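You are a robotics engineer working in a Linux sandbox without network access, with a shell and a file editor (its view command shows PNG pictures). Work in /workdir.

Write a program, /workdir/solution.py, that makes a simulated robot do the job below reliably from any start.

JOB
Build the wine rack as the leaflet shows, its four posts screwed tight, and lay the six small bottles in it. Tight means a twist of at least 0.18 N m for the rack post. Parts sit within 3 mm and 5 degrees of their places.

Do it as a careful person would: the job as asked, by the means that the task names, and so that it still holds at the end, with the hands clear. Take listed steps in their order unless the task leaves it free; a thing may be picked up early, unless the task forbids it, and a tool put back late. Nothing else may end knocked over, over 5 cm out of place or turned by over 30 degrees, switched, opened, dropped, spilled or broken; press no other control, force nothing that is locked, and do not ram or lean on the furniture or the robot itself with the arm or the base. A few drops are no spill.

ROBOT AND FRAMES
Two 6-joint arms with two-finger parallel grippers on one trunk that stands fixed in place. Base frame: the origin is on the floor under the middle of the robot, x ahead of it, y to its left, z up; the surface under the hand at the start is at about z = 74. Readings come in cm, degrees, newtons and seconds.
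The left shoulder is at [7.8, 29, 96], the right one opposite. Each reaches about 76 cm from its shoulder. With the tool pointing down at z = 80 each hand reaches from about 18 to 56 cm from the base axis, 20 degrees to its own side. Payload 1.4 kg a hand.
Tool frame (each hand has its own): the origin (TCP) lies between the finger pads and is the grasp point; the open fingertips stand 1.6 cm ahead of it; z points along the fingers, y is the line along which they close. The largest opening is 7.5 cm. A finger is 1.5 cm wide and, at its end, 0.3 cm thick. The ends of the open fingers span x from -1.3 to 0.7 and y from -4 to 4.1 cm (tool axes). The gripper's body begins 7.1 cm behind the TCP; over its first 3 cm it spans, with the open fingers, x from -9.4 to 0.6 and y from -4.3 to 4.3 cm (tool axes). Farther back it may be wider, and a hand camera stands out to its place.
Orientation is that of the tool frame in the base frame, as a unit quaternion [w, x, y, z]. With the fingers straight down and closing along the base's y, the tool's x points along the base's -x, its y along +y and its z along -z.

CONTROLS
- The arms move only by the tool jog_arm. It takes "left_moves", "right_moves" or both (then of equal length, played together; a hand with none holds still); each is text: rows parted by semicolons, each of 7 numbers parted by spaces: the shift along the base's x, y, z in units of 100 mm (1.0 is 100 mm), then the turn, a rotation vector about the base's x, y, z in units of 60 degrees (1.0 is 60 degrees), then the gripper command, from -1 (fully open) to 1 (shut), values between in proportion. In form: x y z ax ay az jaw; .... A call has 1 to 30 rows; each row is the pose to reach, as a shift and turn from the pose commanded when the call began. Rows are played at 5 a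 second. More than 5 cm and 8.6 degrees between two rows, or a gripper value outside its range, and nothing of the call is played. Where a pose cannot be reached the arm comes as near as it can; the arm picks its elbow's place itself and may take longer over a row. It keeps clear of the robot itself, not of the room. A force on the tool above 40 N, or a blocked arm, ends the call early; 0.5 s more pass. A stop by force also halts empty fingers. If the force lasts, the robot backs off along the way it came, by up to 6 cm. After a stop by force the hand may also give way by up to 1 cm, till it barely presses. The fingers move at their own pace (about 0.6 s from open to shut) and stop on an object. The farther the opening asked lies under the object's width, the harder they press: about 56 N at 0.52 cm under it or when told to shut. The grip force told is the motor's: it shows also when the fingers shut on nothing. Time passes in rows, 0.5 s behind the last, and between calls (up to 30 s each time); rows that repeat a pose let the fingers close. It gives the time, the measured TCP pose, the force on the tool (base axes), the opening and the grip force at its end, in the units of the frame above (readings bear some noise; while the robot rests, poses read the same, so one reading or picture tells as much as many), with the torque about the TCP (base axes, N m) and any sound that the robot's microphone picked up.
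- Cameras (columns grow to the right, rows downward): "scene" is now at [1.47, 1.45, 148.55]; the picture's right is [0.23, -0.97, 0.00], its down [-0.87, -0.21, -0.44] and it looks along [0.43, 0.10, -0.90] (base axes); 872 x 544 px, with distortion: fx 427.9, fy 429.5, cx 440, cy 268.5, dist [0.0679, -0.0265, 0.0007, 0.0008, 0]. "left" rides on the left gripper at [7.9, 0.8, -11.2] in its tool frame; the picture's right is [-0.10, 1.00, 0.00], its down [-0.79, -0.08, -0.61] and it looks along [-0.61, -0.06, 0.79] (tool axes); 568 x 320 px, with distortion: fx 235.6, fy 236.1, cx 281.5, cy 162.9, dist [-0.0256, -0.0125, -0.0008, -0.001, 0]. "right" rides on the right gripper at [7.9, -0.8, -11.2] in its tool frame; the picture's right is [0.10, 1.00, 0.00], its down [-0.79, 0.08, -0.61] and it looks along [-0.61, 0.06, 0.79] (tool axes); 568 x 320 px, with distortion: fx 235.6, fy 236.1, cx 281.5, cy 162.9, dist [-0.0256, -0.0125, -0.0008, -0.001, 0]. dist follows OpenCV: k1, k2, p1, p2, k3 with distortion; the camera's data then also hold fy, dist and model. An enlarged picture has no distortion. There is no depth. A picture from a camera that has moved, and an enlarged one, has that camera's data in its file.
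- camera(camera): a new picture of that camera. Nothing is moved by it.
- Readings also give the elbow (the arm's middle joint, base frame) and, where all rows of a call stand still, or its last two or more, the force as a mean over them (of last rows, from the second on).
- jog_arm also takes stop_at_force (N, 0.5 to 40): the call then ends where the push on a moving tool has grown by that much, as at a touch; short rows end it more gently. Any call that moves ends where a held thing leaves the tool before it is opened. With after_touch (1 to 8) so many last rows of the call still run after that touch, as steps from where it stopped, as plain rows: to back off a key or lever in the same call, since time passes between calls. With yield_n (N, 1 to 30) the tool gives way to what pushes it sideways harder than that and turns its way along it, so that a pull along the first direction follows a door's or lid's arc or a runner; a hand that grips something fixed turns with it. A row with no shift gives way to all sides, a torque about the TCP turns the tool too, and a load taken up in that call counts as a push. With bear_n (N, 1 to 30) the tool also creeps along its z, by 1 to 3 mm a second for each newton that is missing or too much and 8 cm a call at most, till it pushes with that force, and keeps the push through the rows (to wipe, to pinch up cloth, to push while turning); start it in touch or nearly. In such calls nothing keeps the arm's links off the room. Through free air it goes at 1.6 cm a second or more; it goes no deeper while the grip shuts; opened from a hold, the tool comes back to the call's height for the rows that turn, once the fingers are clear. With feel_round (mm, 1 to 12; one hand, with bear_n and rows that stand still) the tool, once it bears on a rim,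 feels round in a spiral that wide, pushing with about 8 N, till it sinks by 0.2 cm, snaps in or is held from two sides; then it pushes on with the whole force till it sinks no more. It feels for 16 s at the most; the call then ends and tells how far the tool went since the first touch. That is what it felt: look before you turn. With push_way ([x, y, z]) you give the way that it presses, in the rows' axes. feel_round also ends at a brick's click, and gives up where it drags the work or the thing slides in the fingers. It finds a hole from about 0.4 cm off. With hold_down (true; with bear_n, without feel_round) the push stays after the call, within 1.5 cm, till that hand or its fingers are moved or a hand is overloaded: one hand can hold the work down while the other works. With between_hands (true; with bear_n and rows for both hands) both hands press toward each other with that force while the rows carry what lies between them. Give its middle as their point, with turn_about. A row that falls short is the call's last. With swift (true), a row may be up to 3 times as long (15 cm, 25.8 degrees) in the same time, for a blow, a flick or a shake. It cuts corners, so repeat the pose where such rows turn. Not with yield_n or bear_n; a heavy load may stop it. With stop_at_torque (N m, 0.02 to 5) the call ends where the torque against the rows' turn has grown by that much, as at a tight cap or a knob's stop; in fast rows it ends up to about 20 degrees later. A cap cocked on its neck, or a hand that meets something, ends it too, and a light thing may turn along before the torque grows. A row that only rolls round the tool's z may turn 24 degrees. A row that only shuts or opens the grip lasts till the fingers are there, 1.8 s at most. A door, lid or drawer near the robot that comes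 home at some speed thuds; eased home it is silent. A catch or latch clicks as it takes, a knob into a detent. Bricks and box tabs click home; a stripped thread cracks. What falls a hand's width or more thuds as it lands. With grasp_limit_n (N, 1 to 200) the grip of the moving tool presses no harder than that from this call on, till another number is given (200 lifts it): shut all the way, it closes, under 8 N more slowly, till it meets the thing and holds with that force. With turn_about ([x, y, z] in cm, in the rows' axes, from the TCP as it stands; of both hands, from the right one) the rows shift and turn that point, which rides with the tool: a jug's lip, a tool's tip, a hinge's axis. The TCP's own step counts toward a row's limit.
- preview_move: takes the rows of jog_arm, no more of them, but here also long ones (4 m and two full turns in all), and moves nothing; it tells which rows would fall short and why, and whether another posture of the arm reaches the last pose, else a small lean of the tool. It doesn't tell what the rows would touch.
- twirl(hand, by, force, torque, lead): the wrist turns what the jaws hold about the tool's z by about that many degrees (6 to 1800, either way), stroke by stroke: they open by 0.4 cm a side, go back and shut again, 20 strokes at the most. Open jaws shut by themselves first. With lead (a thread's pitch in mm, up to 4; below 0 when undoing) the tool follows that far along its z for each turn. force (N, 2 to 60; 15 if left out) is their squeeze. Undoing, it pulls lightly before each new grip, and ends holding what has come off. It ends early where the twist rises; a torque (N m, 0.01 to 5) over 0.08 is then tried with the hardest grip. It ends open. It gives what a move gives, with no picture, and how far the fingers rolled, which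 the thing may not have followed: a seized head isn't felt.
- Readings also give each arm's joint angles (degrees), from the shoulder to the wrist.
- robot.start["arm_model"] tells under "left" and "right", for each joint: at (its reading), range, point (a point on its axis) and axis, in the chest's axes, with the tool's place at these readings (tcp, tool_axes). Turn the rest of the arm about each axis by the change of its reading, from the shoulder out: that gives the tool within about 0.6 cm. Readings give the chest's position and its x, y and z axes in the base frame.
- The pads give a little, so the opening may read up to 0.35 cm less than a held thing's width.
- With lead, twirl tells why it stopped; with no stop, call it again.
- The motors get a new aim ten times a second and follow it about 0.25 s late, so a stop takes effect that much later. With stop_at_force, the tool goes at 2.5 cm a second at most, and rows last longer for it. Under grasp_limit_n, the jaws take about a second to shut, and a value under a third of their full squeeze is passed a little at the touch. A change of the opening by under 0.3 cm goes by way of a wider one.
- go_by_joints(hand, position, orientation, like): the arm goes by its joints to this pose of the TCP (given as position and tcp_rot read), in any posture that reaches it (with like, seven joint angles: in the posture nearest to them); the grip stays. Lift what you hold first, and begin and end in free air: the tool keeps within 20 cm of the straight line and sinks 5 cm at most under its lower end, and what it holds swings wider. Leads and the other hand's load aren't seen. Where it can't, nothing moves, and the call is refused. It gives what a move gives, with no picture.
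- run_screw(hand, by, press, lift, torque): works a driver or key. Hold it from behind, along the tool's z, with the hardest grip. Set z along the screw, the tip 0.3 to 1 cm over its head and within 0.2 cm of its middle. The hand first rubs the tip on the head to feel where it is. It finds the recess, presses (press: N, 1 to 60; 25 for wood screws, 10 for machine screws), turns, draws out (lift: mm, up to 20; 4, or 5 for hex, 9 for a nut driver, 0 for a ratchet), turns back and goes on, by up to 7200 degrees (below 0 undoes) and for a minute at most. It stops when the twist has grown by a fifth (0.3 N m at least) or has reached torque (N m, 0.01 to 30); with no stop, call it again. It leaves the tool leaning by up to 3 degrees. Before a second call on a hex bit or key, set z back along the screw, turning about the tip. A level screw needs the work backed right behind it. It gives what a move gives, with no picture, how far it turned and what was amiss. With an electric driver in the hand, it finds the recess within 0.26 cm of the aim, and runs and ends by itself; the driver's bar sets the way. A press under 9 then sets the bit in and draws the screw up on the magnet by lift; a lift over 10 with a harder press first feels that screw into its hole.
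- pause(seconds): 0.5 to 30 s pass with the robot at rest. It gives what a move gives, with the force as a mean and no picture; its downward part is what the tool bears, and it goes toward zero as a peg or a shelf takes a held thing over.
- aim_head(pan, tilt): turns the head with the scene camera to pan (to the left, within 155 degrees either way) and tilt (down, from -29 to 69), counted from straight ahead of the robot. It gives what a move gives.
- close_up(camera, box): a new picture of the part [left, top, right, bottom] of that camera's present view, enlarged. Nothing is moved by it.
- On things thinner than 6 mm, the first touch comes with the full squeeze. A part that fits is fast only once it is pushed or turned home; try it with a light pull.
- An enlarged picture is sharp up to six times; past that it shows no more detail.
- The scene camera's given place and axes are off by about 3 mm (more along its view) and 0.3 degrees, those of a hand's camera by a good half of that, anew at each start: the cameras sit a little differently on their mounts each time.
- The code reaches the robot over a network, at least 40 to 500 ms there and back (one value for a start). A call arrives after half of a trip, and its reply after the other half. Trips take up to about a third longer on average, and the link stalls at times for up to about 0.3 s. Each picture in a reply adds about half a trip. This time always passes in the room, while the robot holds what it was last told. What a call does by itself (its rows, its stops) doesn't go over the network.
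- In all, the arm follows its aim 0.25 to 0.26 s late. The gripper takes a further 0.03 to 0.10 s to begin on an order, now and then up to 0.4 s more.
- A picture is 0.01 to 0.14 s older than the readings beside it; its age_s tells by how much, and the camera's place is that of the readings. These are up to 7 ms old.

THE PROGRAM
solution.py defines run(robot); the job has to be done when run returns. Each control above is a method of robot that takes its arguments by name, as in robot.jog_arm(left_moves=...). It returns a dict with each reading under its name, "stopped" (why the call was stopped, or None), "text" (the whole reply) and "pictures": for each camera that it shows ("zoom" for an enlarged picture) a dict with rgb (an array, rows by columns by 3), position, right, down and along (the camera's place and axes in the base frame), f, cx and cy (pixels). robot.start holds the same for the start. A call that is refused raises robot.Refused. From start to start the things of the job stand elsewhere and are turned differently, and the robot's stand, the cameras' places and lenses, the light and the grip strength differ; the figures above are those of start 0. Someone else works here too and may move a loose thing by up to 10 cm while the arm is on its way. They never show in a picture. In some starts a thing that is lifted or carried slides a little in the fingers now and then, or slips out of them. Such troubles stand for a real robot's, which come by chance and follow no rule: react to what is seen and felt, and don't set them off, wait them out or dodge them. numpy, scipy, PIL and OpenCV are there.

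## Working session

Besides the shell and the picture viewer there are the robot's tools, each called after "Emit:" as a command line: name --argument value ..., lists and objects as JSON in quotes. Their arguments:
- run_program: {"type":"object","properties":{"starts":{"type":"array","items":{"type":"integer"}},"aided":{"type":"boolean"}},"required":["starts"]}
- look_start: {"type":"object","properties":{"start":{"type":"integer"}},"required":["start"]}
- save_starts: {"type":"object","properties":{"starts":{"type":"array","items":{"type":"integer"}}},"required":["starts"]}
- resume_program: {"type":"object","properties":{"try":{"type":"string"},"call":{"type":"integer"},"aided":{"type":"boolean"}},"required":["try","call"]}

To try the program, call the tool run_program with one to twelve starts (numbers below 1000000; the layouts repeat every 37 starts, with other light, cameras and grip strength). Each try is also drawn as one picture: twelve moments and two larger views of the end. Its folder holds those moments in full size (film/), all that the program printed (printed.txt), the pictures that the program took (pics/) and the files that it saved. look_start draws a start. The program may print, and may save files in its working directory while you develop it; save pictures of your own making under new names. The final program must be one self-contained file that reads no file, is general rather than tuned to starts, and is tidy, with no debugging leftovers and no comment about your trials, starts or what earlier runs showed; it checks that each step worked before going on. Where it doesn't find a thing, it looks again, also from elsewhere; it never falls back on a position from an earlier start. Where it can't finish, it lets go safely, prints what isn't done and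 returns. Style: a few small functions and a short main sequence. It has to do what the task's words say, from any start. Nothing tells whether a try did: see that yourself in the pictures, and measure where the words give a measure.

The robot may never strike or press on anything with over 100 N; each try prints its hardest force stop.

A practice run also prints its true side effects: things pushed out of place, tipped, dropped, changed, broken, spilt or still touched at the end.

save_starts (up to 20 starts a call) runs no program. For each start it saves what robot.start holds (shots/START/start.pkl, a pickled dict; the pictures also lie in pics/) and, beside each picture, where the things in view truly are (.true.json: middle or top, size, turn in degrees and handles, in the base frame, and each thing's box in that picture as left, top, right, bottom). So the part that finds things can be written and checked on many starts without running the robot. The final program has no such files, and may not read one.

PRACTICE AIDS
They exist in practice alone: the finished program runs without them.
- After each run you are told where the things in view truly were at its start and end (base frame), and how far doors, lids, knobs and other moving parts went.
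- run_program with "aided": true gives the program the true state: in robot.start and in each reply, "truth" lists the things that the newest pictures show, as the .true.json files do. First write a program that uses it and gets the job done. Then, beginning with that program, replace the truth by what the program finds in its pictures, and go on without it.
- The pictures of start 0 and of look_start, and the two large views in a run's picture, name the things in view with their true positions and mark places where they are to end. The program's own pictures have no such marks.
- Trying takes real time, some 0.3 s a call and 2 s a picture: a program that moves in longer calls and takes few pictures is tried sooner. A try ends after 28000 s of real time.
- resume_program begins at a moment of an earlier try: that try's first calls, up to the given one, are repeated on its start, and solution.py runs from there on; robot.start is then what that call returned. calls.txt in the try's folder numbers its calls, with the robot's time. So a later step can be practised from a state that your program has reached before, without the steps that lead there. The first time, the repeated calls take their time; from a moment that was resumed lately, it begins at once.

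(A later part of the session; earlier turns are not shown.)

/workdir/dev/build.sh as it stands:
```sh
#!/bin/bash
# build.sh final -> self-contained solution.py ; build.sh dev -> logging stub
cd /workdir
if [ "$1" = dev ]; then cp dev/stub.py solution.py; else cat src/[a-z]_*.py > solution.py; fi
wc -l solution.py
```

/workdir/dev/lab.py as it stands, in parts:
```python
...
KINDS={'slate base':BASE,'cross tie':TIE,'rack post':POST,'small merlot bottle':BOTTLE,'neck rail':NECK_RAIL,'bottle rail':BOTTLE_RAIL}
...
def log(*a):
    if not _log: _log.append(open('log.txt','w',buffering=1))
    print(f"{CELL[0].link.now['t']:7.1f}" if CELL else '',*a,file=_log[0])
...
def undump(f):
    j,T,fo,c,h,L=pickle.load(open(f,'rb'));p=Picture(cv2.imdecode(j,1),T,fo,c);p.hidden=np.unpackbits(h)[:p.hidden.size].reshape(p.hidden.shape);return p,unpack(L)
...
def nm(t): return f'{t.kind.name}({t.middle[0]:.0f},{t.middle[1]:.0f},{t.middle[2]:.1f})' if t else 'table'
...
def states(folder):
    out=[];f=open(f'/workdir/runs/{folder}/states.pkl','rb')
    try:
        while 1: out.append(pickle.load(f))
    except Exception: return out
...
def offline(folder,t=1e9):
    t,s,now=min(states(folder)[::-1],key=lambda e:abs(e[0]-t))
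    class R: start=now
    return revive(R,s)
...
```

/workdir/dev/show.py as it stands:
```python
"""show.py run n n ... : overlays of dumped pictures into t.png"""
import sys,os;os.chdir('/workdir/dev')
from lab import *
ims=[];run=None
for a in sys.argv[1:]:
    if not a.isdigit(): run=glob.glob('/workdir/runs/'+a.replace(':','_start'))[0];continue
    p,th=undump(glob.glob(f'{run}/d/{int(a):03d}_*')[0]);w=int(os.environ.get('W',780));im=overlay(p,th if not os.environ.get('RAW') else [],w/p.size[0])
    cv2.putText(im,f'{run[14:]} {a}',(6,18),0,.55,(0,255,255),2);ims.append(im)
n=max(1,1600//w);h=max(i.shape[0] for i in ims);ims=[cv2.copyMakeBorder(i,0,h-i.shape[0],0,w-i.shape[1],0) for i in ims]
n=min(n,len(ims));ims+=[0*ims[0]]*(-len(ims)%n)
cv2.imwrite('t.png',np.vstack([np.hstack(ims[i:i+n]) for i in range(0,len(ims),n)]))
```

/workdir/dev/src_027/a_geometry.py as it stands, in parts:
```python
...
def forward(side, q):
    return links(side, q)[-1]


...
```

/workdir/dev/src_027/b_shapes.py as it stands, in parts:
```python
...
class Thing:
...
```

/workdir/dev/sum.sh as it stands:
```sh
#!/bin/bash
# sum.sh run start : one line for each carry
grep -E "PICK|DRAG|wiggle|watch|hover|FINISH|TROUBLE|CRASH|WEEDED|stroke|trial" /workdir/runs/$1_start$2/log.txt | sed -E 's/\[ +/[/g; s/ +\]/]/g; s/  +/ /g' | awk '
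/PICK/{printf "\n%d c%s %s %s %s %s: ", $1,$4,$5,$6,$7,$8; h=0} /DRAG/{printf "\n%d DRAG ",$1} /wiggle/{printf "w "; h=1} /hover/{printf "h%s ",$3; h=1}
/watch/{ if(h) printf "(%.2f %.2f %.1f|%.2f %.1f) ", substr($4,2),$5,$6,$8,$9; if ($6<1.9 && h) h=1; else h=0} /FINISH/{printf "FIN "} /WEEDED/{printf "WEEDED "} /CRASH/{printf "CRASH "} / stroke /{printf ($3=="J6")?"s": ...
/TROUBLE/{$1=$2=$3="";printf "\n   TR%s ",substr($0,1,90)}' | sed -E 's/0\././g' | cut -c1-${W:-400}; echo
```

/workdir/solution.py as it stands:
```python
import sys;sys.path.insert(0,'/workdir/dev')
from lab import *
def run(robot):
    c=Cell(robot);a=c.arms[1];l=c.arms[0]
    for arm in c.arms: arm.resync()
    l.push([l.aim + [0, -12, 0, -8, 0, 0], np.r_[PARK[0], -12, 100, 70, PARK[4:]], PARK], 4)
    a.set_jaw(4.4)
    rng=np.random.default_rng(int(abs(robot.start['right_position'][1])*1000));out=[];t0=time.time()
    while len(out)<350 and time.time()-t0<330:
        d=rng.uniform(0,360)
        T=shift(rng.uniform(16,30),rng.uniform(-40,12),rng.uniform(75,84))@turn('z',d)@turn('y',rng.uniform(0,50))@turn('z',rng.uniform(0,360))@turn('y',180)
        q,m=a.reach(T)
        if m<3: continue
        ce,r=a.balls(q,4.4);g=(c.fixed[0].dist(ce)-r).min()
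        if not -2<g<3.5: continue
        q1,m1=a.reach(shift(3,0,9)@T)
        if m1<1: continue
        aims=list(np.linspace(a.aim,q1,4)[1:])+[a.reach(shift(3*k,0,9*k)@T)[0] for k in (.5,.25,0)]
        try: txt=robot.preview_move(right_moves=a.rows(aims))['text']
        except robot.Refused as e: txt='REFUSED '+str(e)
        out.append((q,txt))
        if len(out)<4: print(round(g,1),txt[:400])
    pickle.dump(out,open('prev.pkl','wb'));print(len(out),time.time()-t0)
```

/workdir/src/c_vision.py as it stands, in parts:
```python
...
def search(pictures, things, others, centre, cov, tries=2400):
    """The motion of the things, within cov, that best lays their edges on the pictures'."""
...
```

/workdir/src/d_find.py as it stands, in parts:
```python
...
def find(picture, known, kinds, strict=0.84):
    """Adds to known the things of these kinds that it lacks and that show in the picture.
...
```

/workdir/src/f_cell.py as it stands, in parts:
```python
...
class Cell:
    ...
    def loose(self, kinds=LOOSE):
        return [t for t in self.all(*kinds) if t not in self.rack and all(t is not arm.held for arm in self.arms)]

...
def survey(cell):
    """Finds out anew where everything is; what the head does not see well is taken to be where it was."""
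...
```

```bash
cd /workdir; echo 4800 > dev/limit.txt; dev/build.sh dev; rm -rf dev/src_029; cp -r src dev/src_029
cd dev; python3 - <<'EOF'
from lab import *
import lab,time
# the new survey, offline, on a stored overview
c=offline('027_start16',1e9)
print(len(c.things))
import glob
print(sorted(glob.glob('../runs/027_start16/d/*find*'))[:12])
EOF
grep -n "SURVEY" ../runs/027_start16/log.txt | head -3
```

```text
7 solution.py
20
['../runs/027_start16/d/001_find.pkl', '../runs/027_start16/d/006_find.pkl', '../runs/027_start16/d/008_find.pkl', '../runs/027_start16/d/367_find.pkl']
793: 1197.0 SURVEY call 682
1059: 1366.0 SURVEY call 823
1071: 1378.6 SURVEY call 831
```

```bash
cd /workdir/dev; cat > t41.py <<'EOF'
"""the new survey on stored overviews"""
from lab import *
import lab,re
lab.look_around=lambda *a,**k:None
for f in sys.argv[1:]:
    L=open(f'/workdir/runs/{f}/log.txt').read().split('\n')
    for i in [i for i,l in enumerate(L) if ' SURVEY ' in l][:2]:
        l=next((l for l in L[i:] if re.search(r' track \d+ base',l)),None)
        if not l: continue
        n=int(l.split()[2]);t=float(L[i].split()[0])
        c=offline(f,t);view,_=undump(glob.glob(f'/workdir/runs/{f}/d/{n:03d}_*')[0])
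        if view.size[0]<1500: print(f,'no view');continue
        for a in c.arms: a.held=None
        c.overview=lambda:view
        old=[Thing(x.kind,x.T) for x in c.loose()];t0=time.process_time()
        survey(c)
        new=c.loose();out=[]
        for x in new:
            d=min([norm(x.middle-o.middle) for o in old if o.kind is x.kind]+[99])
            out.append('=' if d<.15 else f'{d:.1f}' if d<.6 else f'{nm(x)}:{d:.1f}')
        print(f,t,len(old),len(new),*out,f'{time.process_time()-t0:.0f}s',flush=True)
EOF
(python3 t41.py $(cd ../runs; ls -d 027_*) > o1.txt 2>&1 &  python3 t41.py $(cd ../runs; ls -d 025_*) > o2.txt 2>&1; wait); cat o1.txt o2.txt
```

```text
027_start16 1197.0 7 7 = bottle(26,47,84.0):1.1 = bottle rail(41,-26,76.2):5.4 = = = 4s
027_start16 1366.0 4 4 = bottle(26,47,84.0):1.0 = = 2s
027_start19 1191.6 10 10 bottle(57,-41,84.0):1.2 = = = bottle(25,-42,84.0):1.2 = = = = = 3s
027_start19 1520.7 5 5 = = = = cross tie(46,42,75.4):7.7 2s
027_start24 1095.4 10 10 = = 0.2 = = = = = = = 3s
027_start24 1371.0 7 7 = = = = = = = 3s
027_start27 83.5 15 16 = = = = = = = = bottle rail(36,-34,76.2):52.5 = = = = = = = 3s
027_start27 398.7 14 14 = = = = = = = = = = = = = 0.2 4s
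027_start30 293.6 15 15 = = = = = = = neck rail(42,-33,76.6):5.2 = = = = = = = 4s
027_start30 1243.0 11 11 = = = = = 0.2 = = = = = 4s
027_start35 1328.3 10 10 = = = = bottle(26,-8,83.2):2.6 = neck rail(33,-40,76.6):7.0 = = = 3s
027_start35 2096.7 1 1 bottle(26,20,84.0):1.0 1s
027_start77 1111.9 11 11 = = = = = = = = = = = 4s
027_start77 1175.7 11 11 = = = = = = = = = = = 4s
027_start88 1780.3 2 2 bottle(36,21,77.3):0.9 0.3 1s
025_start37 97.8 15 16 = = = = = = = = = bottle rail(37,27,76.2):50.8 = = = = = = 4s
025_start37 157.8 16 15 = = = = = = = = = = = = = = = 4s
025_start38 876.4 11 11 = = 0.2 = = = = = = = = 5s
025_start38 933.0 11 10 = = = = = 0.3 = = = = 4s
025_start40 163.5 16 15 = = = = bottle(66,-51,76.5):0.7 = = = bottle rail(50,-13,75.4):0.6 = = = = = = 5s
025_start40 721.8 12 11 = = = = = = = = = 0.2 = 4s
025_start44 1597.6 3 3 0.2 = = 1s
025_start45 1020.6 10 10 = = = = = = = = = = 3s
025_start45 1210.9 10 10 = = = 0.5 bottle(41,-2,78.0):3.0 = = = = = 3s
025_start47 2040.9 1 1 = 1s
025_start51 1701.3 3 3 = 0.2 = 2s
025_start51 2015.6 1 1 bottle(29,-43,77.3):1.0 1s
025_start52 1140.3 9 8 = = = = = = = = 2s
025_start52 1306.6 8 8 = = bottle(20,-9,83.2):3.3 = = = = = 2s
025_start53 521.8 11 12 = = bottle(26,48,84.0):10.5 = = = = = = = = = 4s
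025_start53 1202.9 6 7 bottle(46,44,84.0):12.9 = = = = = = 3s
025_start54 1771.6 2 2 = = 1s
```

```bash
cd /workdir/dev; cat > t42.py <<'EOF'
"""first find on the stored overview against the truth"""
from lab import *
bad=0;n=0
for f in sys.argv[1:]:
    S=states(f);truth=next((s[2]['truth'] for s in S if len(s[2].get('truth',[]))>=15),None)
    view,_=undump(glob.glob(f'/workdir/runs/{f}/d/001_find.pkl')[0])
    known=[];find(view,known,ALL_KINDS);out=[]
    for r in truth:
        k=KINDS.get(r['name'])
        if k in (BOTTLE,POST):
            L=[t for t in known if t.kind is k and norm(t.middle-r['centre'])<4]
            if L:
                d=min((t.middle-r['centre'] for t in L),key=norm)
                if abs(d[2])>.3: out.append(f"{k.name}{r['centre']} {d}")
    print(f,len(known),*out,flush=True)
EOF
(python3 t42.py $(cd ../runs; ls -d 027_*) > o1.txt 2>&1 &  python3 t42.py $(cd ../runs; ls -d 025_* 022_start{39,41,46,50,62,63,68}) > o2.txt 2>&1; wait); cat o1.txt o2.txt
```

```text
027_start16 18
027_start19 20
027_start20 20
027_start21 20
027_start22 20
027_start23 19
027_start24 19
027_start27 20 bottle[22.9, -39.5, 84.0] [ 0.39 -0.87 -0.75] post[33.6, -57.3, 79.0] [-0.2   0.21  0.85]
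027_start30 20
027_start35 19
027_start77 19
027_start88 20
022_start39 20
022_start41 20
022_start46 20
022_start50 20
022_start62 19
022_start63 18
022_start68 20
025_start37 20
025_start38 19
025_start40 19
025_start44 20
025_start45 20
025_start47 20
025_start48 20
025_start51 20
025_start52 20
025_start53 18
025_start54 20
025_start55 19
```

Emit:
run_program --starts '[32,33,34,36,111,112,114,124,125,127,136,137]' --aided true

```text
start 32: the program ran to its end; ended at 1896 s after 995 calls; force stops 0; side effects: none; picture: runs/029_start32/film.png
truly, at the start (base frame, cm): slate base middle [42.2, 1.2, 76.1], turned -93.0 degrees; neck rail middle [56.1, 4.6, 75.9], turned 95.0 degrees; bottle rail middle [40.0, 28.7, 76.2], turned 0.0 degrees; cross tie middle [48.5, 34.5, 75.4], turned 0.0 degrees; small merlot bottle middle [38.4, 56.0, 83.2], turned -127.0 degrees; small merlot bottle middle [42.0, 41.4, 84.0], turned -174.0 degrees; small merlot bottle middle [49.9, 47.2, 84.0], turned 162.0 degrees; neck rail middle [40.0, -18.5, 76.6], turned 0.0 degrees; bottle rail middle [40.0, -23.7, 76.2], turned 0.0 degrees; cross tie middle [62.0, -33.9, 74.6], turned -91.0 degrees; small merlot bottle middle [39.1, -29.7, 84.0], turned -61.0 degrees; small merlot bottle middle [37.7, -42.1, 84.0], turned 70.0 degrees; small merlot bottle middle [49.9, -46.6, 83.2], turned 71.0 degrees; rack post middle [30.8, 49.1, 79.0], turned -81.0 degrees; rack post middle [33.5, 39.8, 79.8], turned 4.0 degrees; rack post middle [28.6, 0.4, 79.0], turned -124.0 degrees
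truly, at the end (base frame, cm): slate base middle [39.6, 1.8, 76.1], turned -82.0 degrees; neck rail middle [34.1, 1.1, 86.0], turned 98.0 degrees; bottle rail middle [45.1, 2.7, 77.0], turned -82.0 degrees; cross tie middle [37.7, 15.2, 86.4], turned 8.0 degrees; small merlot bottle middle [40.0, 2.0, 79.5], turned 98.0 degrees; small merlot bottle middle [39.0, 9.3, 88.1], turned 97.0 degrees; small merlot bottle middle [40.1, 1.9, 88.1], turned 97.0 degrees; neck rail middle [34.1, 1.2, 77.4], turned 98.0 degrees; bottle rail middle [45.0, 2.5, 85.6], turned 98.0 degrees; cross tie middle [41.5, -11.5, 86.4], turned 8.0 degrees; small merlot bottle middle [41.1, -5.5, 88.1], turned 97.0 degrees; small merlot bottle middle [40.9, -5.5, 79.5], turned -83.0 degrees; small merlot bottle middle [39.0, 9.4, 79.5], turned -82.0 degrees; rack post middle [46.8, -10.8, 82.2], turned 145.0 degrees; rack post middle [43.3, 16.0, 82.2], turned -97.0 degrees; rack post middle [32.4, 14.5, 82.2], turned -28.0 degrees
done
5078 s real 160 s cpu

start 33: the program ran to its end; ended at 1701 s after 964 calls; force stops 0; side effects: none; picture: runs/029_start33/film.png
truly, at the start (base frame, cm): slate base middle [40.6, -8.7, 76.1], turned -92.0 degrees; neck rail middle [40.0, 13.5, 76.6], turned 0.0 degrees; bottle rail middle [40.0, 18.7, 76.2], turned 0.0 degrees; cross tie middle [48.5, 24.5, 75.4], turned 0.0 degrees; small merlot bottle middle [34.1, 45.1, 83.2], turned 37.0 degrees; small merlot bottle middle [42.0, 49.6, 76.3], turned 2.0 degrees; small merlot bottle middle [50.8, 36.8, 84.0], turned -153.0 degrees; neck rail middle [40.0, -28.5, 76.6], turned 0.0 degrees; bottle rail middle [40.0, -33.7, 76.2], turned 0.0 degrees; cross tie middle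 [61.3, -37.7, 74.6], turned -80.0 degrees; small merlot bottle middle [25.9, -42.8, 84.0], turned -26.0 degrees; small merlot bottle middle [45.1, -51.0, 84.0], turned -130.0 degrees; small merlot bottle middle [55.5, -16.5, 83.2], turned -176.0 degrees; rack post middle [43.8, 30.2, 79.8], turned 163.0 degrees; rack post middle [23.8, 43.2, 79.0], turned 52.0 degrees; rack post middle [59.6, -55.8, 79.0], turned 10.0 degrees
truly, at the end (base frame, cm): slate base middle [40.6, -8.7, 76.1], turned -92.0 degrees; neck rail middle [35.0, -8.5, 77.4], turned -92.0 degrees; bottle rail middle [46.1, -8.9, 85.6], turned -92.0 degrees; cross tie middle [41.0, 4.9, 86.4], turned -2.0 degrees; small merlot bottle middle [40.9, -8.7, 79.5], turned -92.0 degrees; small merlot bottle middle [41.1, -1.3, 88.1], turned 88.0 degrees; small merlot bottle middle [41.3, -1.2, 79.5], turned -91.0 degrees; neck rail middle [35.1, -8.5, 86.0], turned 88.0 degrees; bottle rail middle [46.1, -8.8, 77.0], turned 88.0 degrees; cross tie middle [40.2, -22.2, 86.4], turned -2.0 degrees; small merlot bottle middle [40.8, -8.7, 88.1], turned -92.0 degrees; small merlot bottle middle [40.6, -16.1, 79.5], turned 87.0 degrees; small merlot bottle middle [40.6, -16.2, 88.1], turned -92.0 degrees; rack post middle [46.6, 4.6, 82.2], turned 173.0 degrees; rack post middle [35.6, 5.0, 82.2], turned -85.0 degrees; rack post middle [45.6, -22.4, 82.2], turned 153.0 degrees
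done
4348 s real 166 s cpu

start 34: the program ran to its end; ended at 2145 s after 988 calls; force stops 0; side effects: none; picture: runs/029_start34/film.png
truly, at the start (base frame, cm): slate base middle [45.4, 7.1, 76.1], turned 175.0 degrees; neck rail middle [45.0, 23.5, 76.6], turned 0.0 degrees; bottle rail middle [49.5, 27.3, 76.2], turned -1.0 degrees; cross tie middle [37.8, 49.9, 74.6], turned 7.0 degrees; small merlot bottle middle [43.6, 41.9, 84.0], turned 109.0 degrees; small merlot bottle middle [57.6, 53.2, 83.2], turned 165.0 degrees; small merlot bottle middle [60.5, 39.0, 84.0], turned 81.0 degrees; neck rail middle [46.0, -19.3, 76.6], turned 0.0 degrees; bottle rail middle [46.0, -24.5, 76.2], turned 0.0 degrees; cross tie middle [49.0, -12.2, 74.6], turned -10.0 degrees; small merlot bottle middle [32.4, -12.6, 83.2], turned -178.0 degrees; small merlot bottle middle [62.1, -35.3, 84.0], turned -52.0 degrees; small merlot bottle middle [36.9, -39.3, 84.0], turned -110.0 degrees; rack post middle [57.3, 45.1, 79.8], turned 153.0 degrees; rack post middle [50.0, 37.4, 79.8], turned 21.0 degrees; rack post middle [43.1, -6.6, 79.0], turned 79.0 degrees
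truly, at the end (base frame, cm): slate base middle [35.9, 2.5, 76.1], turned 97.0 degrees; neck rail middle [45.0, 23.5, 76.6], turned 0.0 degrees; bottle rail middle [49.5, 27.3, 76.2], turned -1.0 degrees; cross tie middle [37.8, 49.9, 74.6], turned 7.0 degrees; small merlot bottle middle [34.4, 38.5, 84.0], turned -160.0 degrees; small merlot bottle middle [57.6, 53.2, 83.2], turned 165.0 degrees; small merlot bottle middle [48.0, 41.4, 84.0], turned 74.0 degrees; neck rail middle [30.5, 1.8, 77.4], turned 97.0 degrees; bottle rail middle [41.5, 3.2, 77.0], turned 97.0 degrees; cross tie middle [25.6, -37.3, 74.6], turned -90.0 degrees; small merlot bottle middle [59.9, -48.6, 83.2], turned 59.0 degrees; small merlot bottle middle [62.1, -35.3, 84.0], turned -52.0 degrees; small merlot bottle middle [36.9, -39.3, 84.0], turned -110.0 degrees; rack post middle [28.8, 15.2, 82.2], turned -1.0 degrees; rack post middle [39.7, 16.6, 82.2], turned -63.0 degrees; rack post middle [32.2, -11.6, 82.2], turned 122.0 degrees
trouble: the cross tie is not where it was
trouble: no post was found
trouble: the post is not where it was
trouble: no way to move a post
trouble: something has been moved
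trouble: the post is not where it was
trouble: the post is not where it was
trouble: the post is not where it was
trouble: the post is not where it was
trouble: no way to move a post
trouble: the post is not where it was
trouble: the post is not where it was
not done: the posts, the lower bottles, the upper rails, the cross ties, the upper bottles
4526 s real 255 s cpu

start 36: the program ran to its end; ended at 2214 s after 1058 calls; force stops 0; side effects: none; picture: runs/029_start36/film.png
truly, at the start (base frame, cm): slate base middle [45.3, -7.8, 76.1], turned -89.0 degrees; neck rail middle [43.2, 11.9, 76.6], turned -3.0 degrees; bottle rail middle [40.0, 18.7, 76.2], turned 0.0 degrees; cross tie middle [51.8, 23.3, 75.4], turned -173.0 degrees; small merlot bottle middle [29.9, 46.4, 83.2], turned -88.0 degrees; small merlot bottle middle [27.8, 2.0, 83.2], turned -168.0 degrees; small merlot bottle middle [46.6, 40.4, 83.2], turned -31.0 degrees; neck rail middle [40.8, -28.0, 76.6], turned 0.0 degrees; bottle rail middle [40.9, -33.2, 76.2], turned 0.0 degrees; cross tie middle [54.0, -40.5, 75.4], turned -179.0 degrees; small merlot bottle middle [26.7, -16.3, 83.2], turned -28.0 degrees; small merlot bottle middle [53.5, -56.6, 83.2], turned 73.0 degrees; small merlot bottle middle [41.2, -50.8, 84.0], turned 95.0 degrees; rack post middle [31.1, -6.5, 79.0], turned -142.0 degrees; rack post middle [30.0, 26.9, 79.8], turned -39.0 degrees; rack post middle [29.9, -51.5, 79.8], turned -157.0 degrees
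truly, at the end (base frame, cm): slate base middle [40.0, -7.7, 76.1], turned -93.0 degrees; neck rail middle [34.6, -7.4, 77.4], turned -93.0 degrees; bottle rail middle [45.5, -7.9, 85.6], turned -93.0 degrees; cross tie middle [40.6, 5.8, 86.4], turned 178.0 degrees; small merlot bottle middle [40.5, -7.7, 79.5], turned -91.0 degrees; small merlot bottle middle [40.9, -0.2, 88.1], turned 87.0 degrees; small merlot bottle middle [40.9, -0.2, 79.5], turned 87.0 degrees; neck rail middle [34.5, -7.4, 86.0], turned 88.0 degrees; bottle rail middle [45.5, -8.0, 77.0], turned 87.0 degrees; cross tie middle [39.4, -21.1, 86.4], turned 177.0 degrees; small merlot bottle middle [40.1, -15.2, 79.5], turned -93.0 degrees; small merlot bottle middle [40.2, -15.2, 88.1], turned -92.0 degrees; small merlot bottle middle [40.4, -7.7, 88.1], turned -93.0 degrees; rack post middle [35.1, 6.0, 82.2], turned -136.0 degrees; rack post middle [46.1, 5.6, 82.2], turned 26.0 degrees; rack post middle [33.9, -20.9, 82.2], turned -15.0 degrees
done
5296 s real 178 s cpu

start 111: the program ran to its end; ended at 1758 s after 974 calls; force stops 0; side effects: none; picture: runs/029_start111/film.png
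truly, at the start (base frame, cm): slate base middle [40.8, 2.2, 76.1], turned -86.0 degrees; neck rail middle [35.0, 23.5, 76.6], turned 0.0 degrees; bottle rail middle [35.0, 28.7, 76.2], turned 0.0 degrees; cross tie middle [43.5, 40.0, 75.4], turned -100.0 degrees; small merlot bottle middle [20.8, 56.7, 83.2], turned -153.0 degrees; small merlot bottle middle [35.0, 54.4, 83.2], turned -32.0 degrees; small merlot bottle middle [46.8, 55.5, 83.2], turned -107.0 degrees; neck rail middle [35.0, -18.5, 76.6], turned 0.0 degrees; bottle rail middle [35.0, -23.7, 76.2], turned 0.0 degrees; cross tie middle [46.8, -32.0, 75.4], turned 6.0 degrees; small merlot bottle middle [23.7, -7.8, 83.2], turned 61.0 degrees; small merlot bottle middle [32.6, -29.3, 84.0], turned -3.0 degrees; small merlot bottle middle [66.5, -42.1, 76.5], turned -97.0 degrees; rack post middle [50.1, 44.6, 79.8], turned -158.0 degrees; rack post middle [26.2, 15.7, 79.0], turned -132.0 degrees; rack post middle [54.9, -23.6, 79.0], turned -76.0 degrees
truly, at the end (base frame, cm): slate base middle [40.8, 2.2, 76.1], turned -86.0 degrees; neck rail middle [35.3, 1.8, 77.4], turned -86.0 degrees; bottle rail middle [46.3, 2.7, 77.0], turned -86.0 degrees; cross tie middle [39.8, 15.7, 86.4], turned -176.0 degrees; small merlot bottle middle [41.4, 2.3, 79.5], turned -85.0 degrees; small merlot bottle middle [40.6, 9.7, 79.5], turned 105.0 degrees; small merlot bottle middle [43.1, -5.1, 79.5], turned 95.0 degrees; neck rail middle [35.3, 1.8, 86.0], turned 94.0 degrees; bottle rail middle [46.3, 2.6, 85.6], turned -86.0 degrees; cross tie middle [41.7, -11.3, 86.4], turned 4.0 degrees; small merlot bottle middle [41.9, -5.2, 88.1], turned 94.0 degrees; small merlot bottle middle [41.1, 2.2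, 88.1], turned 94.0 degrees; small merlot bottle middle [40.6, 9.7, 88.1], turned -84.0 degrees; rack post middle [34.3, 15.3, 82.2], turned 141.0 degrees; rack post middle [45.3, 16.1, 82.2], turned -54.0 degrees; rack post middle [36.3, -11.7, 82.2], turned 10.0 degrees
trouble: the left arm was stopped: stopped in row 9 (left hand): the held thing left the tool; the commanded pose is now the measured one
trouble: the left arm was stopped: stopped in row 8 (left hand): the held thing left the tool; the commanded pose is now the measured one
done
4463 s real 166 s cpu

start 112: the program ran to its end; ended at 2210 s after 1020 calls; force stops 0; side effects: none; picture: runs/029_start112/film.png
truly, at the start (base frame, cm): slate base middle [34.0, 2.5, 76.1], turned -91.0 degrees; neck rail middle [35.2, 24.0, 76.6], turned -2.0 degrees; bottle rail middle [35.4, 29.2, 76.2], turned -2.0 degrees; cross tie middle [21.1, 50.7, 75.2], turned -85.0 degrees; small merlot bottle middle [28.7, 41.4, 84.0], turned -22.0 degrees; small merlot bottle middle [36.9, 60.9, 76.3], turned -179.0 degrees; small merlot bottle middle [44.9, 44.2, 84.0], turned 1.0 degrees; neck rail middle [35.0, -18.5, 76.6], turned 0.0 degrees; bottle rail middle [31.5, -47.0, 75.4], turned 176.0 degrees; cross tie middle [38.4, -24.3, 75.4], turned 180.0 degrees; small merlot bottle middle [22.9, -25.1, 84.0], turned 164.0 degrees; small merlot bottle middle [64.5, -21.7, 76.4], turned 88.0 degrees; small merlot bottle middle [49.5, -36.0, 84.0], turned -59.0 degrees; rack post middle [22.0, 35.3, 79.8], turned 86.0 degrees; rack post middle [18.4, 12.2, 79.0], turned 10.0 degrees; rack post middle [46.7, -8.8, 79.0], turned 79.0 degrees
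truly, at the end (base frame, cm): slate base middle [34.1, 2.5, 76.1], turned -91.0 degrees; neck rail middle [28.6, 2.6, 86.0], turned -91.0 degrees; bottle rail middle [39.7, 2.4, 77.0], turned -91.0 degrees; cross tie middle [16.1, 54.8, 74.6], turned -91.0 degrees; small merlot bottle middle [28.7, 41.4, 84.0], turned -22.0 degrees; small merlot bottle middle [36.9, 60.9, 76.3], turned -179.0 degrees; small merlot bottle middle [34.6, 2.4, 79.5], turned 90.0 degrees; neck rail middle [28.5, 2.5, 77.4], turned 89.0 degrees; bottle rail middle [39.7, 2.3, 85.6], turned -91.0 degrees; cross tie middle [33.8, -11.0, 86.4], turned 179.0 degrees; small merlot bottle middle [34.5, 9.9, 79.5], turned -91.0 degrees; small merlot bottle middle [64.5, -21.7, 76.4], turned 88.0 degrees; small merlot bottle middle [34.6, -5.1, 79.5], turned -91.0 degrees; rack post middle [28.8, 16.1, 82.2], turned 95.0 degrees; rack post middle [39.8, 15.9, 82.2], turned -143.0 degrees; rack post middle [39.4, -11.1, 82.2], turned 128.0 degrees
trouble: the fingers did not close on it
trouble: the cross tie is not where it was
trouble: no way to move a cross tie
trouble: the fingers did not close on it
trouble: the fingers did not close on it
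trouble: the fingers did not close on it
trouble: the cross tie is not where it was
trouble: the fingers did not close on it
trouble: the cross tie is not where it was
trouble: the cross tie is not where it was
trouble: the fingers did not close on it
trouble: the fingers did not close on it
not done: the cross ties, the upper bottles
5001 s real 226 s cpu

start 114: the program ran to its end; ended at 2195 s after 1341 calls; force stops 0; side effects: none; picture: runs/029_start114/film.png
truly, at the start (base frame, cm): slate base middle [38.0, -12.1, 76.1], turned -88.0 degrees; neck rail middle [35.9, 8.4, 76.6], turned 0.0 degrees; bottle rail middle [35.9, 13.6, 76.2], turned 0.0 degrees; cross tie middle [44.4, 19.3, 75.4], turned 0.0 degrees; small merlot bottle middle [20.1, 23.9, 84.0], turned -104.0 degrees; small merlot bottle middle [40.4, 30.8, 84.0], turned -112.0 degrees; small merlot bottle middle [26.3, 40.7, 83.2], turned -94.0 degrees; neck rail middle [42.4, -63.6, 75.9], turned 165.0 degrees; bottle rail middle [35.0, -38.7, 76.2], turned 0.0 degrees; cross tie middle [43.5, -44.5, 75.4], turned 0.0 degrees; small merlot bottle middle [19.4, -51.5, 84.0], turned -91.0 degrees; small merlot bottle middle [27.8, -14.0, 76.4], turned 175.0 degrees; small merlot bottle middle [66.0, -50.5, 76.7], turned 135.0 degrees; rack post middle [27.2, 26.4, 79.8], turned -147.0 degrees; rack post middle [37.4, 40.8, 79.0], turned 90.0 degrees; rack post middle [26.2, -54.6, 79.8], turned -122.0 degrees
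truly, at the end (base frame, cm): slate base middle [38.2, -11.9, 76.1], turned -89.0 degrees; neck rail middle [32.7, -12.1, 77.4], turned 91.0 degrees; bottle rail middle [43.7, -11.8, 85.6], turned 91.0 degrees; cross tie middle [37.9, 1.5, 86.4], turned 1.0 degrees; small merlot bottle middle [38.5, -4.4, 88.1], turned -89.0 degrees; small merlot bottle middle [38.6, -11.9, 88.1], turned 95.0 degrees; small merlot bottle middle [38.4, -4.4, 79.5], turned -89.0 degrees; neck rail middle [32.7, -12.0, 86.0], turned -88.0 degrees; bottle rail middle [43.6, -11.7, 77.0], turned 91.0 degrees; cross tie middle [38.4, -25.4, 86.4], turned 1.0 degrees; small merlot bottle middle [38.7, -19.4, 79.5], turned -88.0 degrees; small merlot bottle middle [38.6, -11.9, 79.5], turned 90.0 degrees; small merlot bottle middle [38.6, -19.4, 88.1], turned 91.0 degrees; rack post middle [43.4, 1.7, 82.2], turned -115.0 degrees; rack post middle [32.4, 1.4, 82.2], turned -27.0 degrees; rack post middle [44.0, -25.3, 82.2], turned 71.0 degrees
trouble: something has been moved
trouble: the post is not where it was
trouble: the post is not where it was
done
5744 s real 258 s cpu

start 124: the program ran to its end; ended at 1697 s after 1049 calls; force stops 0; side effects: none; picture: runs/029_start124/film.png
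truly, at the start (base frame, cm): slate base middle [39.4, -2.6, 76.1], turned 85.0 degrees; neck rail middle [45.0, 18.5, 76.6], turned 0.0 degrees; bottle rail middle [45.0, 23.7, 76.2], turned 0.0 degrees; cross tie middle [37.7, 40.2, 75.4], turned -74.0 degrees; small merlot bottle middle [49.0, 48.9, 83.2], turned -103.0 degrees; small merlot bottle middle [48.6, 36.7, 84.0], turned -11.0 degrees; small merlot bottle middle [56.9, 32.8, 84.0], turned -27.0 degrees; neck rail middle [45.0, -23.5, 76.6], turned 0.0 degrees; bottle rail middle [45.0, -28.7, 76.2], turned 0.0 degrees; cross tie middle [54.3, -52.0, 74.6], turned -177.0 degrees; small merlot bottle middle [35.1, -40.0, 84.0], turned -149.0 degrees; small merlot bottle middle [33.9, -51.8, 83.2], turned -71.0 degrees; small merlot bottle middle [67.3, -32.3, 83.2], turned -30.0 degrees; rack post middle [61.3, 2.5, 79.0], turned 96.0 degrees; rack post middle [61.7, 47.1, 79.0], turned 163.0 degrees; rack post middle [75.3, -31.7, 79.0], turned -83.0 degrees
truly, at the end (base frame, cm): slate base middle [39.5, -2.6, 76.1], turned 85.0 degrees; neck rail middle [34.0, -2.0, 77.4], turned -95.0 degrees; bottle rail middle [45.0, -3.1, 77.0], turned -95.0 degrees; cross tie middle [40.8, 10.9, 86.4], turned 175.0 degrees; small merlot bottle middle [39.9, -2.6, 79.5], turned 84.0 degrees; small merlot bottle middle [39.4, -10.1, 79.5], turned -96.0 degrees; small merlot bottle middle [40.4, 4.9, 88.1], turned -95.0 degrees; neck rail middle [34.0, -2.1, 86.0], turned 85.0 degrees; bottle rail middle [45.0, -3.0, 85.6], turned 85.0 degrees; cross tie middle [38.4, -16.1, 86.4], turned 175.0 degrees; small merlot bottle middle [39.9, -2.6, 88.1], turned -93.0 degrees; small merlot bottle middle [40.5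, 4.9, 79.5], turned 84.0 degrees; small merlot bottle middle [39.3, -10.1, 88.1], turned 86.0 degrees; rack post middle [35.2, 11.4, 82.2], turned 56.0 degrees; rack post middle [46.2, 10.4, 82.2], turned 151.0 degrees; rack post middle [43.8, -16.5, 82.2], turned 92.0 degrees
done
4645 s real 171 s cpu

start 125: the program ran to its end; ended at 1736 s after 860 calls; force stops 0; side effects: none; picture: runs/029_start125/film.png
truly, at the start (base frame, cm): slate base middle [34.2, -18.5, 76.1], turned 0.0 degrees; neck rail middle [31.1, 0.3, 76.3], turned -26.0 degrees; bottle rail middle [34.9, 14.3, 76.2], turned 3.0 degrees; cross tie middle [43.5, 19.7, 75.4], turned 2.0 degrees; small merlot bottle middle [24.2, 20.2, 77.2], turned 133.0 degrees; small merlot bottle middle [31.6, 41.2, 83.2], turned -137.0 degrees; small merlot bottle middle [39.0, 44.3, 76.4], turned 0.0 degrees; neck rail middle [35.0, -33.5, 76.6], turned 0.0 degrees; bottle rail middle [35.0, -38.7, 76.2], turned 0.0 degrees; cross tie middle [38.4, -42.9, 75.4], turned 6.0 degrees; small merlot bottle middle [20.5, -52.5, 84.0], turned -114.0 degrees; small merlot bottle middle [34.1, -60.2, 83.2], turned 49.0 degrees; small merlot bottle middle [65.6, -51.4, 76.8], turned -95.0 degrees; rack post middle [48.6, 40.2, 79.0], turned -82.0 degrees; rack post middle [34.1, 17.8, 76.1], turned -110.0 degrees; rack post middle [26.3, -45.4, 79.8], turned -42.0 degrees
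truly, at the end (base frame, cm): slate base middle [37.6, -11.7, 76.1], turned 86.0 degrees; neck rail middle [54.6, 25.1, 75.9], turned -90.0 degrees; bottle rail middle [36.9, -35.1, 76.2], turned 0.0 degrees; cross tie middle [43.5, 19.7, 75.4], turned 2.0 degrees; small merlot bottle middle [24.4, 20.0, 77.2], turned 133.0 degrees; small merlot bottle middle [31.6, 41.2, 83.2], turned -137.0 degrees; small merlot bottle middle [39.0, 44.3, 76.4], turned 0.0 degrees; neck rail middle [32.1, -11.4, 77.4], turned 86.0 degrees; bottle rail middle [43.1, -12.1, 77.0], turned 86.0 degrees; cross tie middle [38.4, -42.9, 75.4], turned 6.0 degrees; small merlot bottle middle [20.5, -52.5, 84.0], turned -114.0 degrees; small merlot bottle middle [34.1, -60.2, 83.2], turned 49.0 degrees; small merlot bottle middle [65.6, -51.4, 76.8], turned -95.0 degrees; rack post middle [33.1, 2.2, 82.2], turned -106.0 degrees; rack post middle [31.2, -24.7, 82.2], turned -145.0 degrees; rack post middle [42.2, -25.5, 82.2], turned 9.0 degrees
trouble: something has been moved
trouble: something has been moved
trouble: no way to move a post
trouble: no way to move a post
trouble: no way to move a post
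trouble: no way to move a post
trouble: no way to move a post
trouble: no way to move a post
trouble: no way to move a post
trouble: no way to move a post
trouble: no way to move a post
trouble: no way to move a post
trouble: no way to move a post
not done: the posts, the lower bottles, the upper rails, the cross ties, the upper bottles
4393 s real 217 s cpu

start 127: the program ran to its end; ended at 1651 s after 1031 calls; force stops 0; side effects: none; picture: runs/029_start127/film.png
truly, at the start (base frame, cm): slate base middle [37.2, 1.3, 76.1], turned -91.0 degrees; neck rail middle [18.9, 6.1, 75.9], turned 87.0 degrees; bottle rail middle [34.6, 29.0, 76.2], turned 0.0 degrees; cross tie middle [39.8, 57.3, 74.6], turned -5.0 degrees; small merlot bottle middle [25.9, 47.5, 84.0], turned 146.0 degrees; small merlot bottle middle [50.2, 11.3, 83.2], turned -92.0 degrees; small merlot bottle middle [33.4, 40.1, 84.0], turned -1.0 degrees; neck rail middle [35.0, -18.5, 76.6], turned 0.0 degrees; bottle rail middle [35.0, -23.7, 76.2], turned 0.0 degrees; cross tie middle [26.7, -35.3, 75.4], turned 100.0 degrees; small merlot bottle middle [38.2, -49.0, 83.2], turned -37.0 degrees; small merlot bottle middle [28.4, -48.9, 83.2], turned 4.0 degrees; small merlot bottle middle [55.4, -43.3, 83.2], turned -65.0 degrees; rack post middle [25.7, 16.5, 79.0], turned 151.0 degrees; rack post middle [25.5, 54.3, 79.0], turned 107.0 degrees; rack post middle [19.9, -46.4, 79.0], turned -3.0 degrees
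truly, at the end (base frame, cm): slate base middle [37.3, 1.4, 76.1], turned -91.0 degrees; neck rail middle [31.8, 1.4, 86.0], turned 89.0 degrees; bottle rail middle [42.8, 1.3, 77.0], turned -91.0 degrees; cross tie middle [37.5, 14.8, 86.4], turned -1.0 degrees; small merlot bottle middle [37.4, -6.2, 88.1], turned -92.0 degrees; small merlot bottle middle [37.5, -6.1, 79.5], turned 89.0 degrees; small merlot bottle middle [37.8, 8.8, 88.1], turned 89.0 degrees; neck rail middle [31.8, 1.5, 77.4], turned 89.0 degrees; bottle rail middle [42.8, 1.2, 85.6], turned 89.0 degrees; cross tie middle [36.9, -12.2, 86.4], turned 179.0 degrees; small merlot bottle middle [38.0, 8.9, 79.5], turned 89.0 degrees; small merlot bottle middle [37.6, 1.4, 79.5], turned 90.0 degrees; small merlot bottle middle [37.7, 1.3, 88.1], turned 89.0 degrees; rack post middle [32.1, 15.0, 82.2], turned -171.0 degrees; rack post middle [42.4, -12.3, 82.2], turned -65.0 degrees; rack post middle [43.1, 14.7, 82.2], turned -132.0 degrees
done
4304 s real 192 s cpu

start 136: the program ran to its end; ended at 1949 s after 1057 calls; force stops 0; side effects: none; picture: runs/029_start136/film.png
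truly, at the start (base frame, cm): slate base middle [46.8, 3.2, 76.1], turned -91.0 degrees; neck rail middle [40.0, 23.5, 76.6], turned 0.0 degrees; bottle rail middle [40.0, 28.7, 76.2], turned 0.0 degrees; cross tie middle [37.0, 35.4, 75.4], turned -171.0 degrees; small merlot bottle middle [52.4, 36.6, 84.0], turned 75.0 degrees; small merlot bottle middle [28.0, 16.3, 83.2], turned 117.0 degrees; small merlot bottle middle [46.2, 44.8, 84.0], turned 63.0 degrees; neck rail middle [39.3, -17.3, 76.6], turned 0.0 degrees; bottle rail middle [39.3, -22.5, 76.2], turned 0.0 degrees; cross tie middle [47.9, -28.2, 75.4], turned 0.0 degrees; small merlot bottle middle [39.3, -47.1, 83.2], turned -65.0 degrees; small merlot bottle middle [62.5, -28.5, 83.2], turned -101.0 degrees; small merlot bottle middle [70.3, -36.4, 76.8], turned -138.0 degrees; rack post middle [42.0, 52.7, 75.3], turned -6.0 degrees; rack post middle [50.4, 52.9, 79.0], turned 80.0 degrees; rack post middle [31.7, -6.7, 79.0], turned 101.0 degrees
truly, at the end (base frame, cm): slate base middle [39.2, 2.7, 76.1], turned -92.0 degrees; neck rail middle [33.6, 3.0, 86.0], turned -92.0 degrees; bottle rail middle [44.7, 2.6, 77.0], turned -92.0 degrees; cross tie middle [39.6, 16.3, 86.4], turned 178.0 degrees; small merlot bottle middle [39.5, 2.8, 88.1], turned -92.0 degrees; small merlot bottle middle [39.2, -4.7, 79.5], turned 87.0 degrees; small merlot bottle middle [39.8, 10.3, 79.5], turned -92.0 degrees; neck rail middle [33.6, 3.0, 77.4], turned 88.0 degrees; bottle rail middle [44.7, 2.6, 85.6], turned 88.0 degrees; cross tie middle [38.6, -10.7, 86.4], turned -2.0 degrees; small merlot bottle middle [39.6, 2.8, 79.5], turned 88.0 degrees; small merlot bottle middle [39.3, -4.7, 88.1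], turned 88.0 degrees; small merlot bottle middle [39.8, 10.2, 88.1], turned 86.0 degrees; rack post middle [34.1, 16.4, 82.2], turned -131.0 degrees; rack post middle [45.1, 16.0, 82.2], turned 44.0 degrees; rack post middle [44.2, -11.0, 82.2], turned 123.0 degrees
trouble: something has been moved
done
4792 s real 182 s cpu

start 137: the program ran to its end; ended at 2272 s after 1234 calls; force stops 0; side effects: none; picture: runs/029_start137/film.png
truly, at the start (base frame, cm): slate base middle [37.5, -2.5, 76.1], turned -90.0 degrees; neck rail middle [35.0, 18.5, 76.6], turned 0.0 degrees; bottle rail middle [35.0, 23.7, 76.2], turned 0.0 degrees; cross tie middle [43.5, 29.5, 75.4], turned 0.0 degrees; small merlot bottle middle [22.1, 41.3, 84.0], turned -64.0 degrees; small merlot bottle middle [38.9, 47.1, 83.2], turned -102.0 degrees; small merlot bottle middle [39.8, 39.5, 84.0], turned -66.0 degrees; neck rail middle [35.0, -23.5, 76.6], turned 0.0 degrees; bottle rail middle [32.4, -33.6, 76.2], turned 167.0 degrees; cross tie middle [50.5, -10.6, 74.6], turned -89.0 degrees; small merlot bottle middle [27.5, -44.0, 84.0], turned -11.0 degrees; small merlot bottle middle [37.1, -60.7, 76.3], turned -177.0 degrees; small merlot bottle middle [48.3, -53.1, 83.2], turned 27.0 degrees; rack post middle [50.2, 48.7, 75.3], turned -3.0 degrees; rack post middle [19.6, 9.5, 79.0], turned 94.0 degrees; rack post middle [58.4, -36.8, 75.3], turned -85.0 degrees
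truly, at the end (base frame, cm): slate base middle [37.5, -2.5, 76.1], turned -90.0 degrees; neck rail middle [32.0, -2.4, 86.0], turned -90.0 degrees; bottle rail middle [43.0, -2.5, 85.6], turned -90.0 degrees; cross tie middle [37.5, 11.0, 86.4], turned 1.0 degrees; small merlot bottle middle [22.1, 41.3, 84.0], turned -64.0 degrees; small merlot bottle middle [37.8, -2.5, 79.5], turned 90.0 degrees; small merlot bottle middle [37.9, 5.0, 79.5], turned 90.0 degrees; neck rail middle [32.0, -2.5, 77.4], turned 90.0 degrees; bottle rail middle [43.0, -2.5, 77.0], turned -90.0 degrees; cross tie middle [37.6, -15.9, 86.4], turned 0.0 degrees; small merlot bottle middle [37.7, -10.0, 79.5], turned -90.0 degrees; small merlot bottle middle [37.1, -60.7, 76.3], turned -177.0 degrees; small merlot bottle middle [48.3, -53.1, 83.2], turned 27.0 degrees; rack post middle [43.0, 11.1, 82.2], turned -115.0 degrees; rack post middle [32.0, 11.0, 82.2], turned 57.0 degrees; rack post middle [43.0, -15.9, 82.2], turned 5.0 degrees
trouble: the post is not where it was
trouble: the post is not where it was
trouble: the post is not where it was
trouble: something has been moved
trouble: the cross tie does not sit in its place
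trouble: no way to move a cross tie
trouble: no way to move a cross tie
trouble: no way to move a cross tie
trouble: no way to move a cross tie
trouble: no way to move a cross tie
trouble: no way to move a cross tie
trouble: no way to move a cross tie
trouble: no way to move a cross tie
trouble: no way to move a cross tie
trouble: no way to move a cross tie
not done: the cross ties, the upper bottles
5553 s real 269 s cpu
```

```bash
cd /workdir/dev; W=200 ./sum.sh 029 34
```

```text
69 DRAG 
69 c28 r cross tie(49,-12,74.6) g0: 
   TR   35 the cross tie is not where it was WEEDED 
223 DRAG 
223 c77 r cross tie(43,-10,74.6) g12: 
281 DRAG 
281 c101 r post(43,-7,79.0) g0 cost: 
321 DRAG 
371 DRAG 
371 c143 r bottle(32,-13,83.2) g5 cost: 
427 DRAG 
464 DRAG 
512 c212 r bottle rail(46,-25,76.2) g0: h7 (-.02 .06 1.8|-.05 1.9) (-.01 .05 -.0|.06 .0) FIN 
567 c252 r neck rail(46,-19,76.6) g0: h7 (-.06 .12 1.7|-.12 1.9) (.06 -.06 -.1|-.04 .1) FIN 
611 c290 r post(51,-35,79.8) g0 cost: h7 (.10 -.09 .8|-.04 .8) (.10 -.07 .8|-.05 .8) w (.07 -.04 .7|-.03 .7) w (.03 .04 .8|.04 .8) (-.06 .18 3.1|.15 3.1) h15 (.02 -.13 .7|-.15 .7) (.03 -.11 .7|-.12 .7
835 c431 l post(50,37,79.8) g0 cost: h11 (.04 -.03 .3|.02 .3) sssssssFIN 
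1002 c513 l post(58,45,79.8) g6 cost: 
1041 c537 l post(50,50,79.1) g0 cost: h7 (.00 .02 .3|.09 .3) sssssssSFIN 
   TR   620 no post was found 
1327 c659 r post(26,-48,75.3) g8 cost: 
   TR   666 the post is not where it was WEEDED 
   TR   685 no way to move a post WEEDED 
1521 c726 l bottle(44,42,84.0) g5 cost: 
1566 c750 l post(50,47,76.1) g8 cost: WEEDED 
   TR   753 something has been moved 
1710 c796 r post(49,-53,75.3) g20 cost: 
   TR   803 the post is not where it was 
1751 c814 r post(49,-53,75.3) g20 cost: 
   TR   822 the post is not where it was 
1790 c833 r post(49,-53,75.3) g20 cost: 
   TR   841 the post is not where it was 
1828 c852 r bottle(44,-49,83.2) g5 cost: 
1872 c877 r post(49,-53,75.3) g11 cost: 
   TR   885 the post is not where it was WEEDED 
   TR   898 no way to move a post WEEDED 
1945 c910 l bottle(62,39,83.2) g5 cost: 
1983 c934 l post(64,36,79.0) g6 cost: 
   TR   939 the post is not where it was WEEDED 
2119 c977 r post(29,-47,75.3) g10 cost: 
   TR   986 the post is not where it was 
```

```bash
cd /workdir/dev; grep -E " find |WEEDED|SURVEY" ../runs/029_start34/log.txt | cut -c1-330 | head -40
```

```text
   12.9  find 1 4.4s ['base(46,7,76.1) 0.92', 'leaflet(76,0,87.1) 0.83', 'board(46,-30,74.4) 0.22', 'board(41,34,74.4) 0.68', 'bottle(62,-36,84.0) 0.85', 'bottle(62,39,83.2) 0.84', 'bottle(33,-13,83.2) 0.93', 'bottle(44,42,84.0) 0.78', 'bottle(37,-39,84.0) 0.82', 'bottle(58,53,83.2) 0.85', 'neck rail(46,23,76.6) 0.97', 'neck rai
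   28.6  find 6 0.7s [] lacking ['post']
   34.6  find 8 0.7s [] lacking ['post']
   39.9  find 10 0.7s [] lacking ['post']
   59.4  find 12 0.3s ['post(64,32,75.3) 0.91'] lacking []
   82.5 SURVEY call 35
   96.1  WEEDED ['cross tie(49,-12,74.6)', 'post(64,32,75.3)']
   96.1  find 24 3.5s ['bottle(62,39,83.2) 0.92', 'bottle(62,-36,84.0) 0.87', 'bottle(32,-13,83.2) 0.88', 'bottle(44,42,84.0) 0.78', 'bottle(58,53,83.2) 0.81', 'bottle(37,-39,84.0) 0.77', 'neck rail(45,23,76.6) 0.97', 'neck rail(46,-19,76.6) 0.96', 'bottle rail(50,27,76.2) 0.98', 'bottle rail(46,-25,76.2) 0.96', 'cross tie(38,50
  110.8  find 26 0.7s [] lacking ['post']
  116.9  find 28 0.7s [] lacking ['post']
  122.1  find 30 0.8s [] lacking ['post']
  141.8  find 32 0.9s [] lacking ['post']
  148.1  find 34 0.8s [] lacking ['post']
  153.4  find 36 0.7s [] lacking ['post']
  173.3  find 38 0.6s [] lacking ['post']
  180.6  find 40 0.8s [] lacking ['post']
  188.1  find 42 0.9s [] lacking ['post']
  208.6  find 44 0.7s [] lacking ['post']
  216.0  find 46 0.7s [] lacking ['post']
  223.5  find 48 0.6s [] lacking ['post']
  223.5  find 49 0.7s [] lacking ['post']
  223.5  find 50 0.7s [] lacking ['post']
  223.5  find 51 0.6s [] lacking ['post']
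  223.5  find 52 0.8s [] lacking ['post']
  223.5  find 53 0.8s ['post(64,35,75.3) 0.82'] lacking []
  223.5  find 54 0.8s [] lacking ['post']
  223.5  find 55 0.7s ['post(73,24,75.3) 0.59'] lacking []
  223.5  find 56 0.7s [] lacking ['post']
  223.5  find 57 0.7s [] lacking ['post']
  223.5  find 58 0.8s [] lacking ['post']
  223.5  find 59 0.8s [] lacking ['post']
  223.5  find 60 0.5s ['post(58,39,79.8) 0.47'] lacking []
  223.5  find 61 0.7s [] lacking ['post']
  223.5  find 62 0.8s [] lacking ['post']
  223.5  find 63 0.7s [] lacking ['post']
  223.5  find 64 0.4s ['post(81,60,79.0) 0.49'] lacking []
  223.5  find 65 0.4s ['post(52,-38,76.1) 0.75'] lacking []
  223.5  find 66 0.5s ['post(63,49,79.0) 0.53'] lacking []
  223.5  find 67 0.4s ['post(82,-56,79.0) 0.57'] lacking []
  223.5  find 68 0.4s ['post(70,16,75.3) 0.51'] lacking []
```

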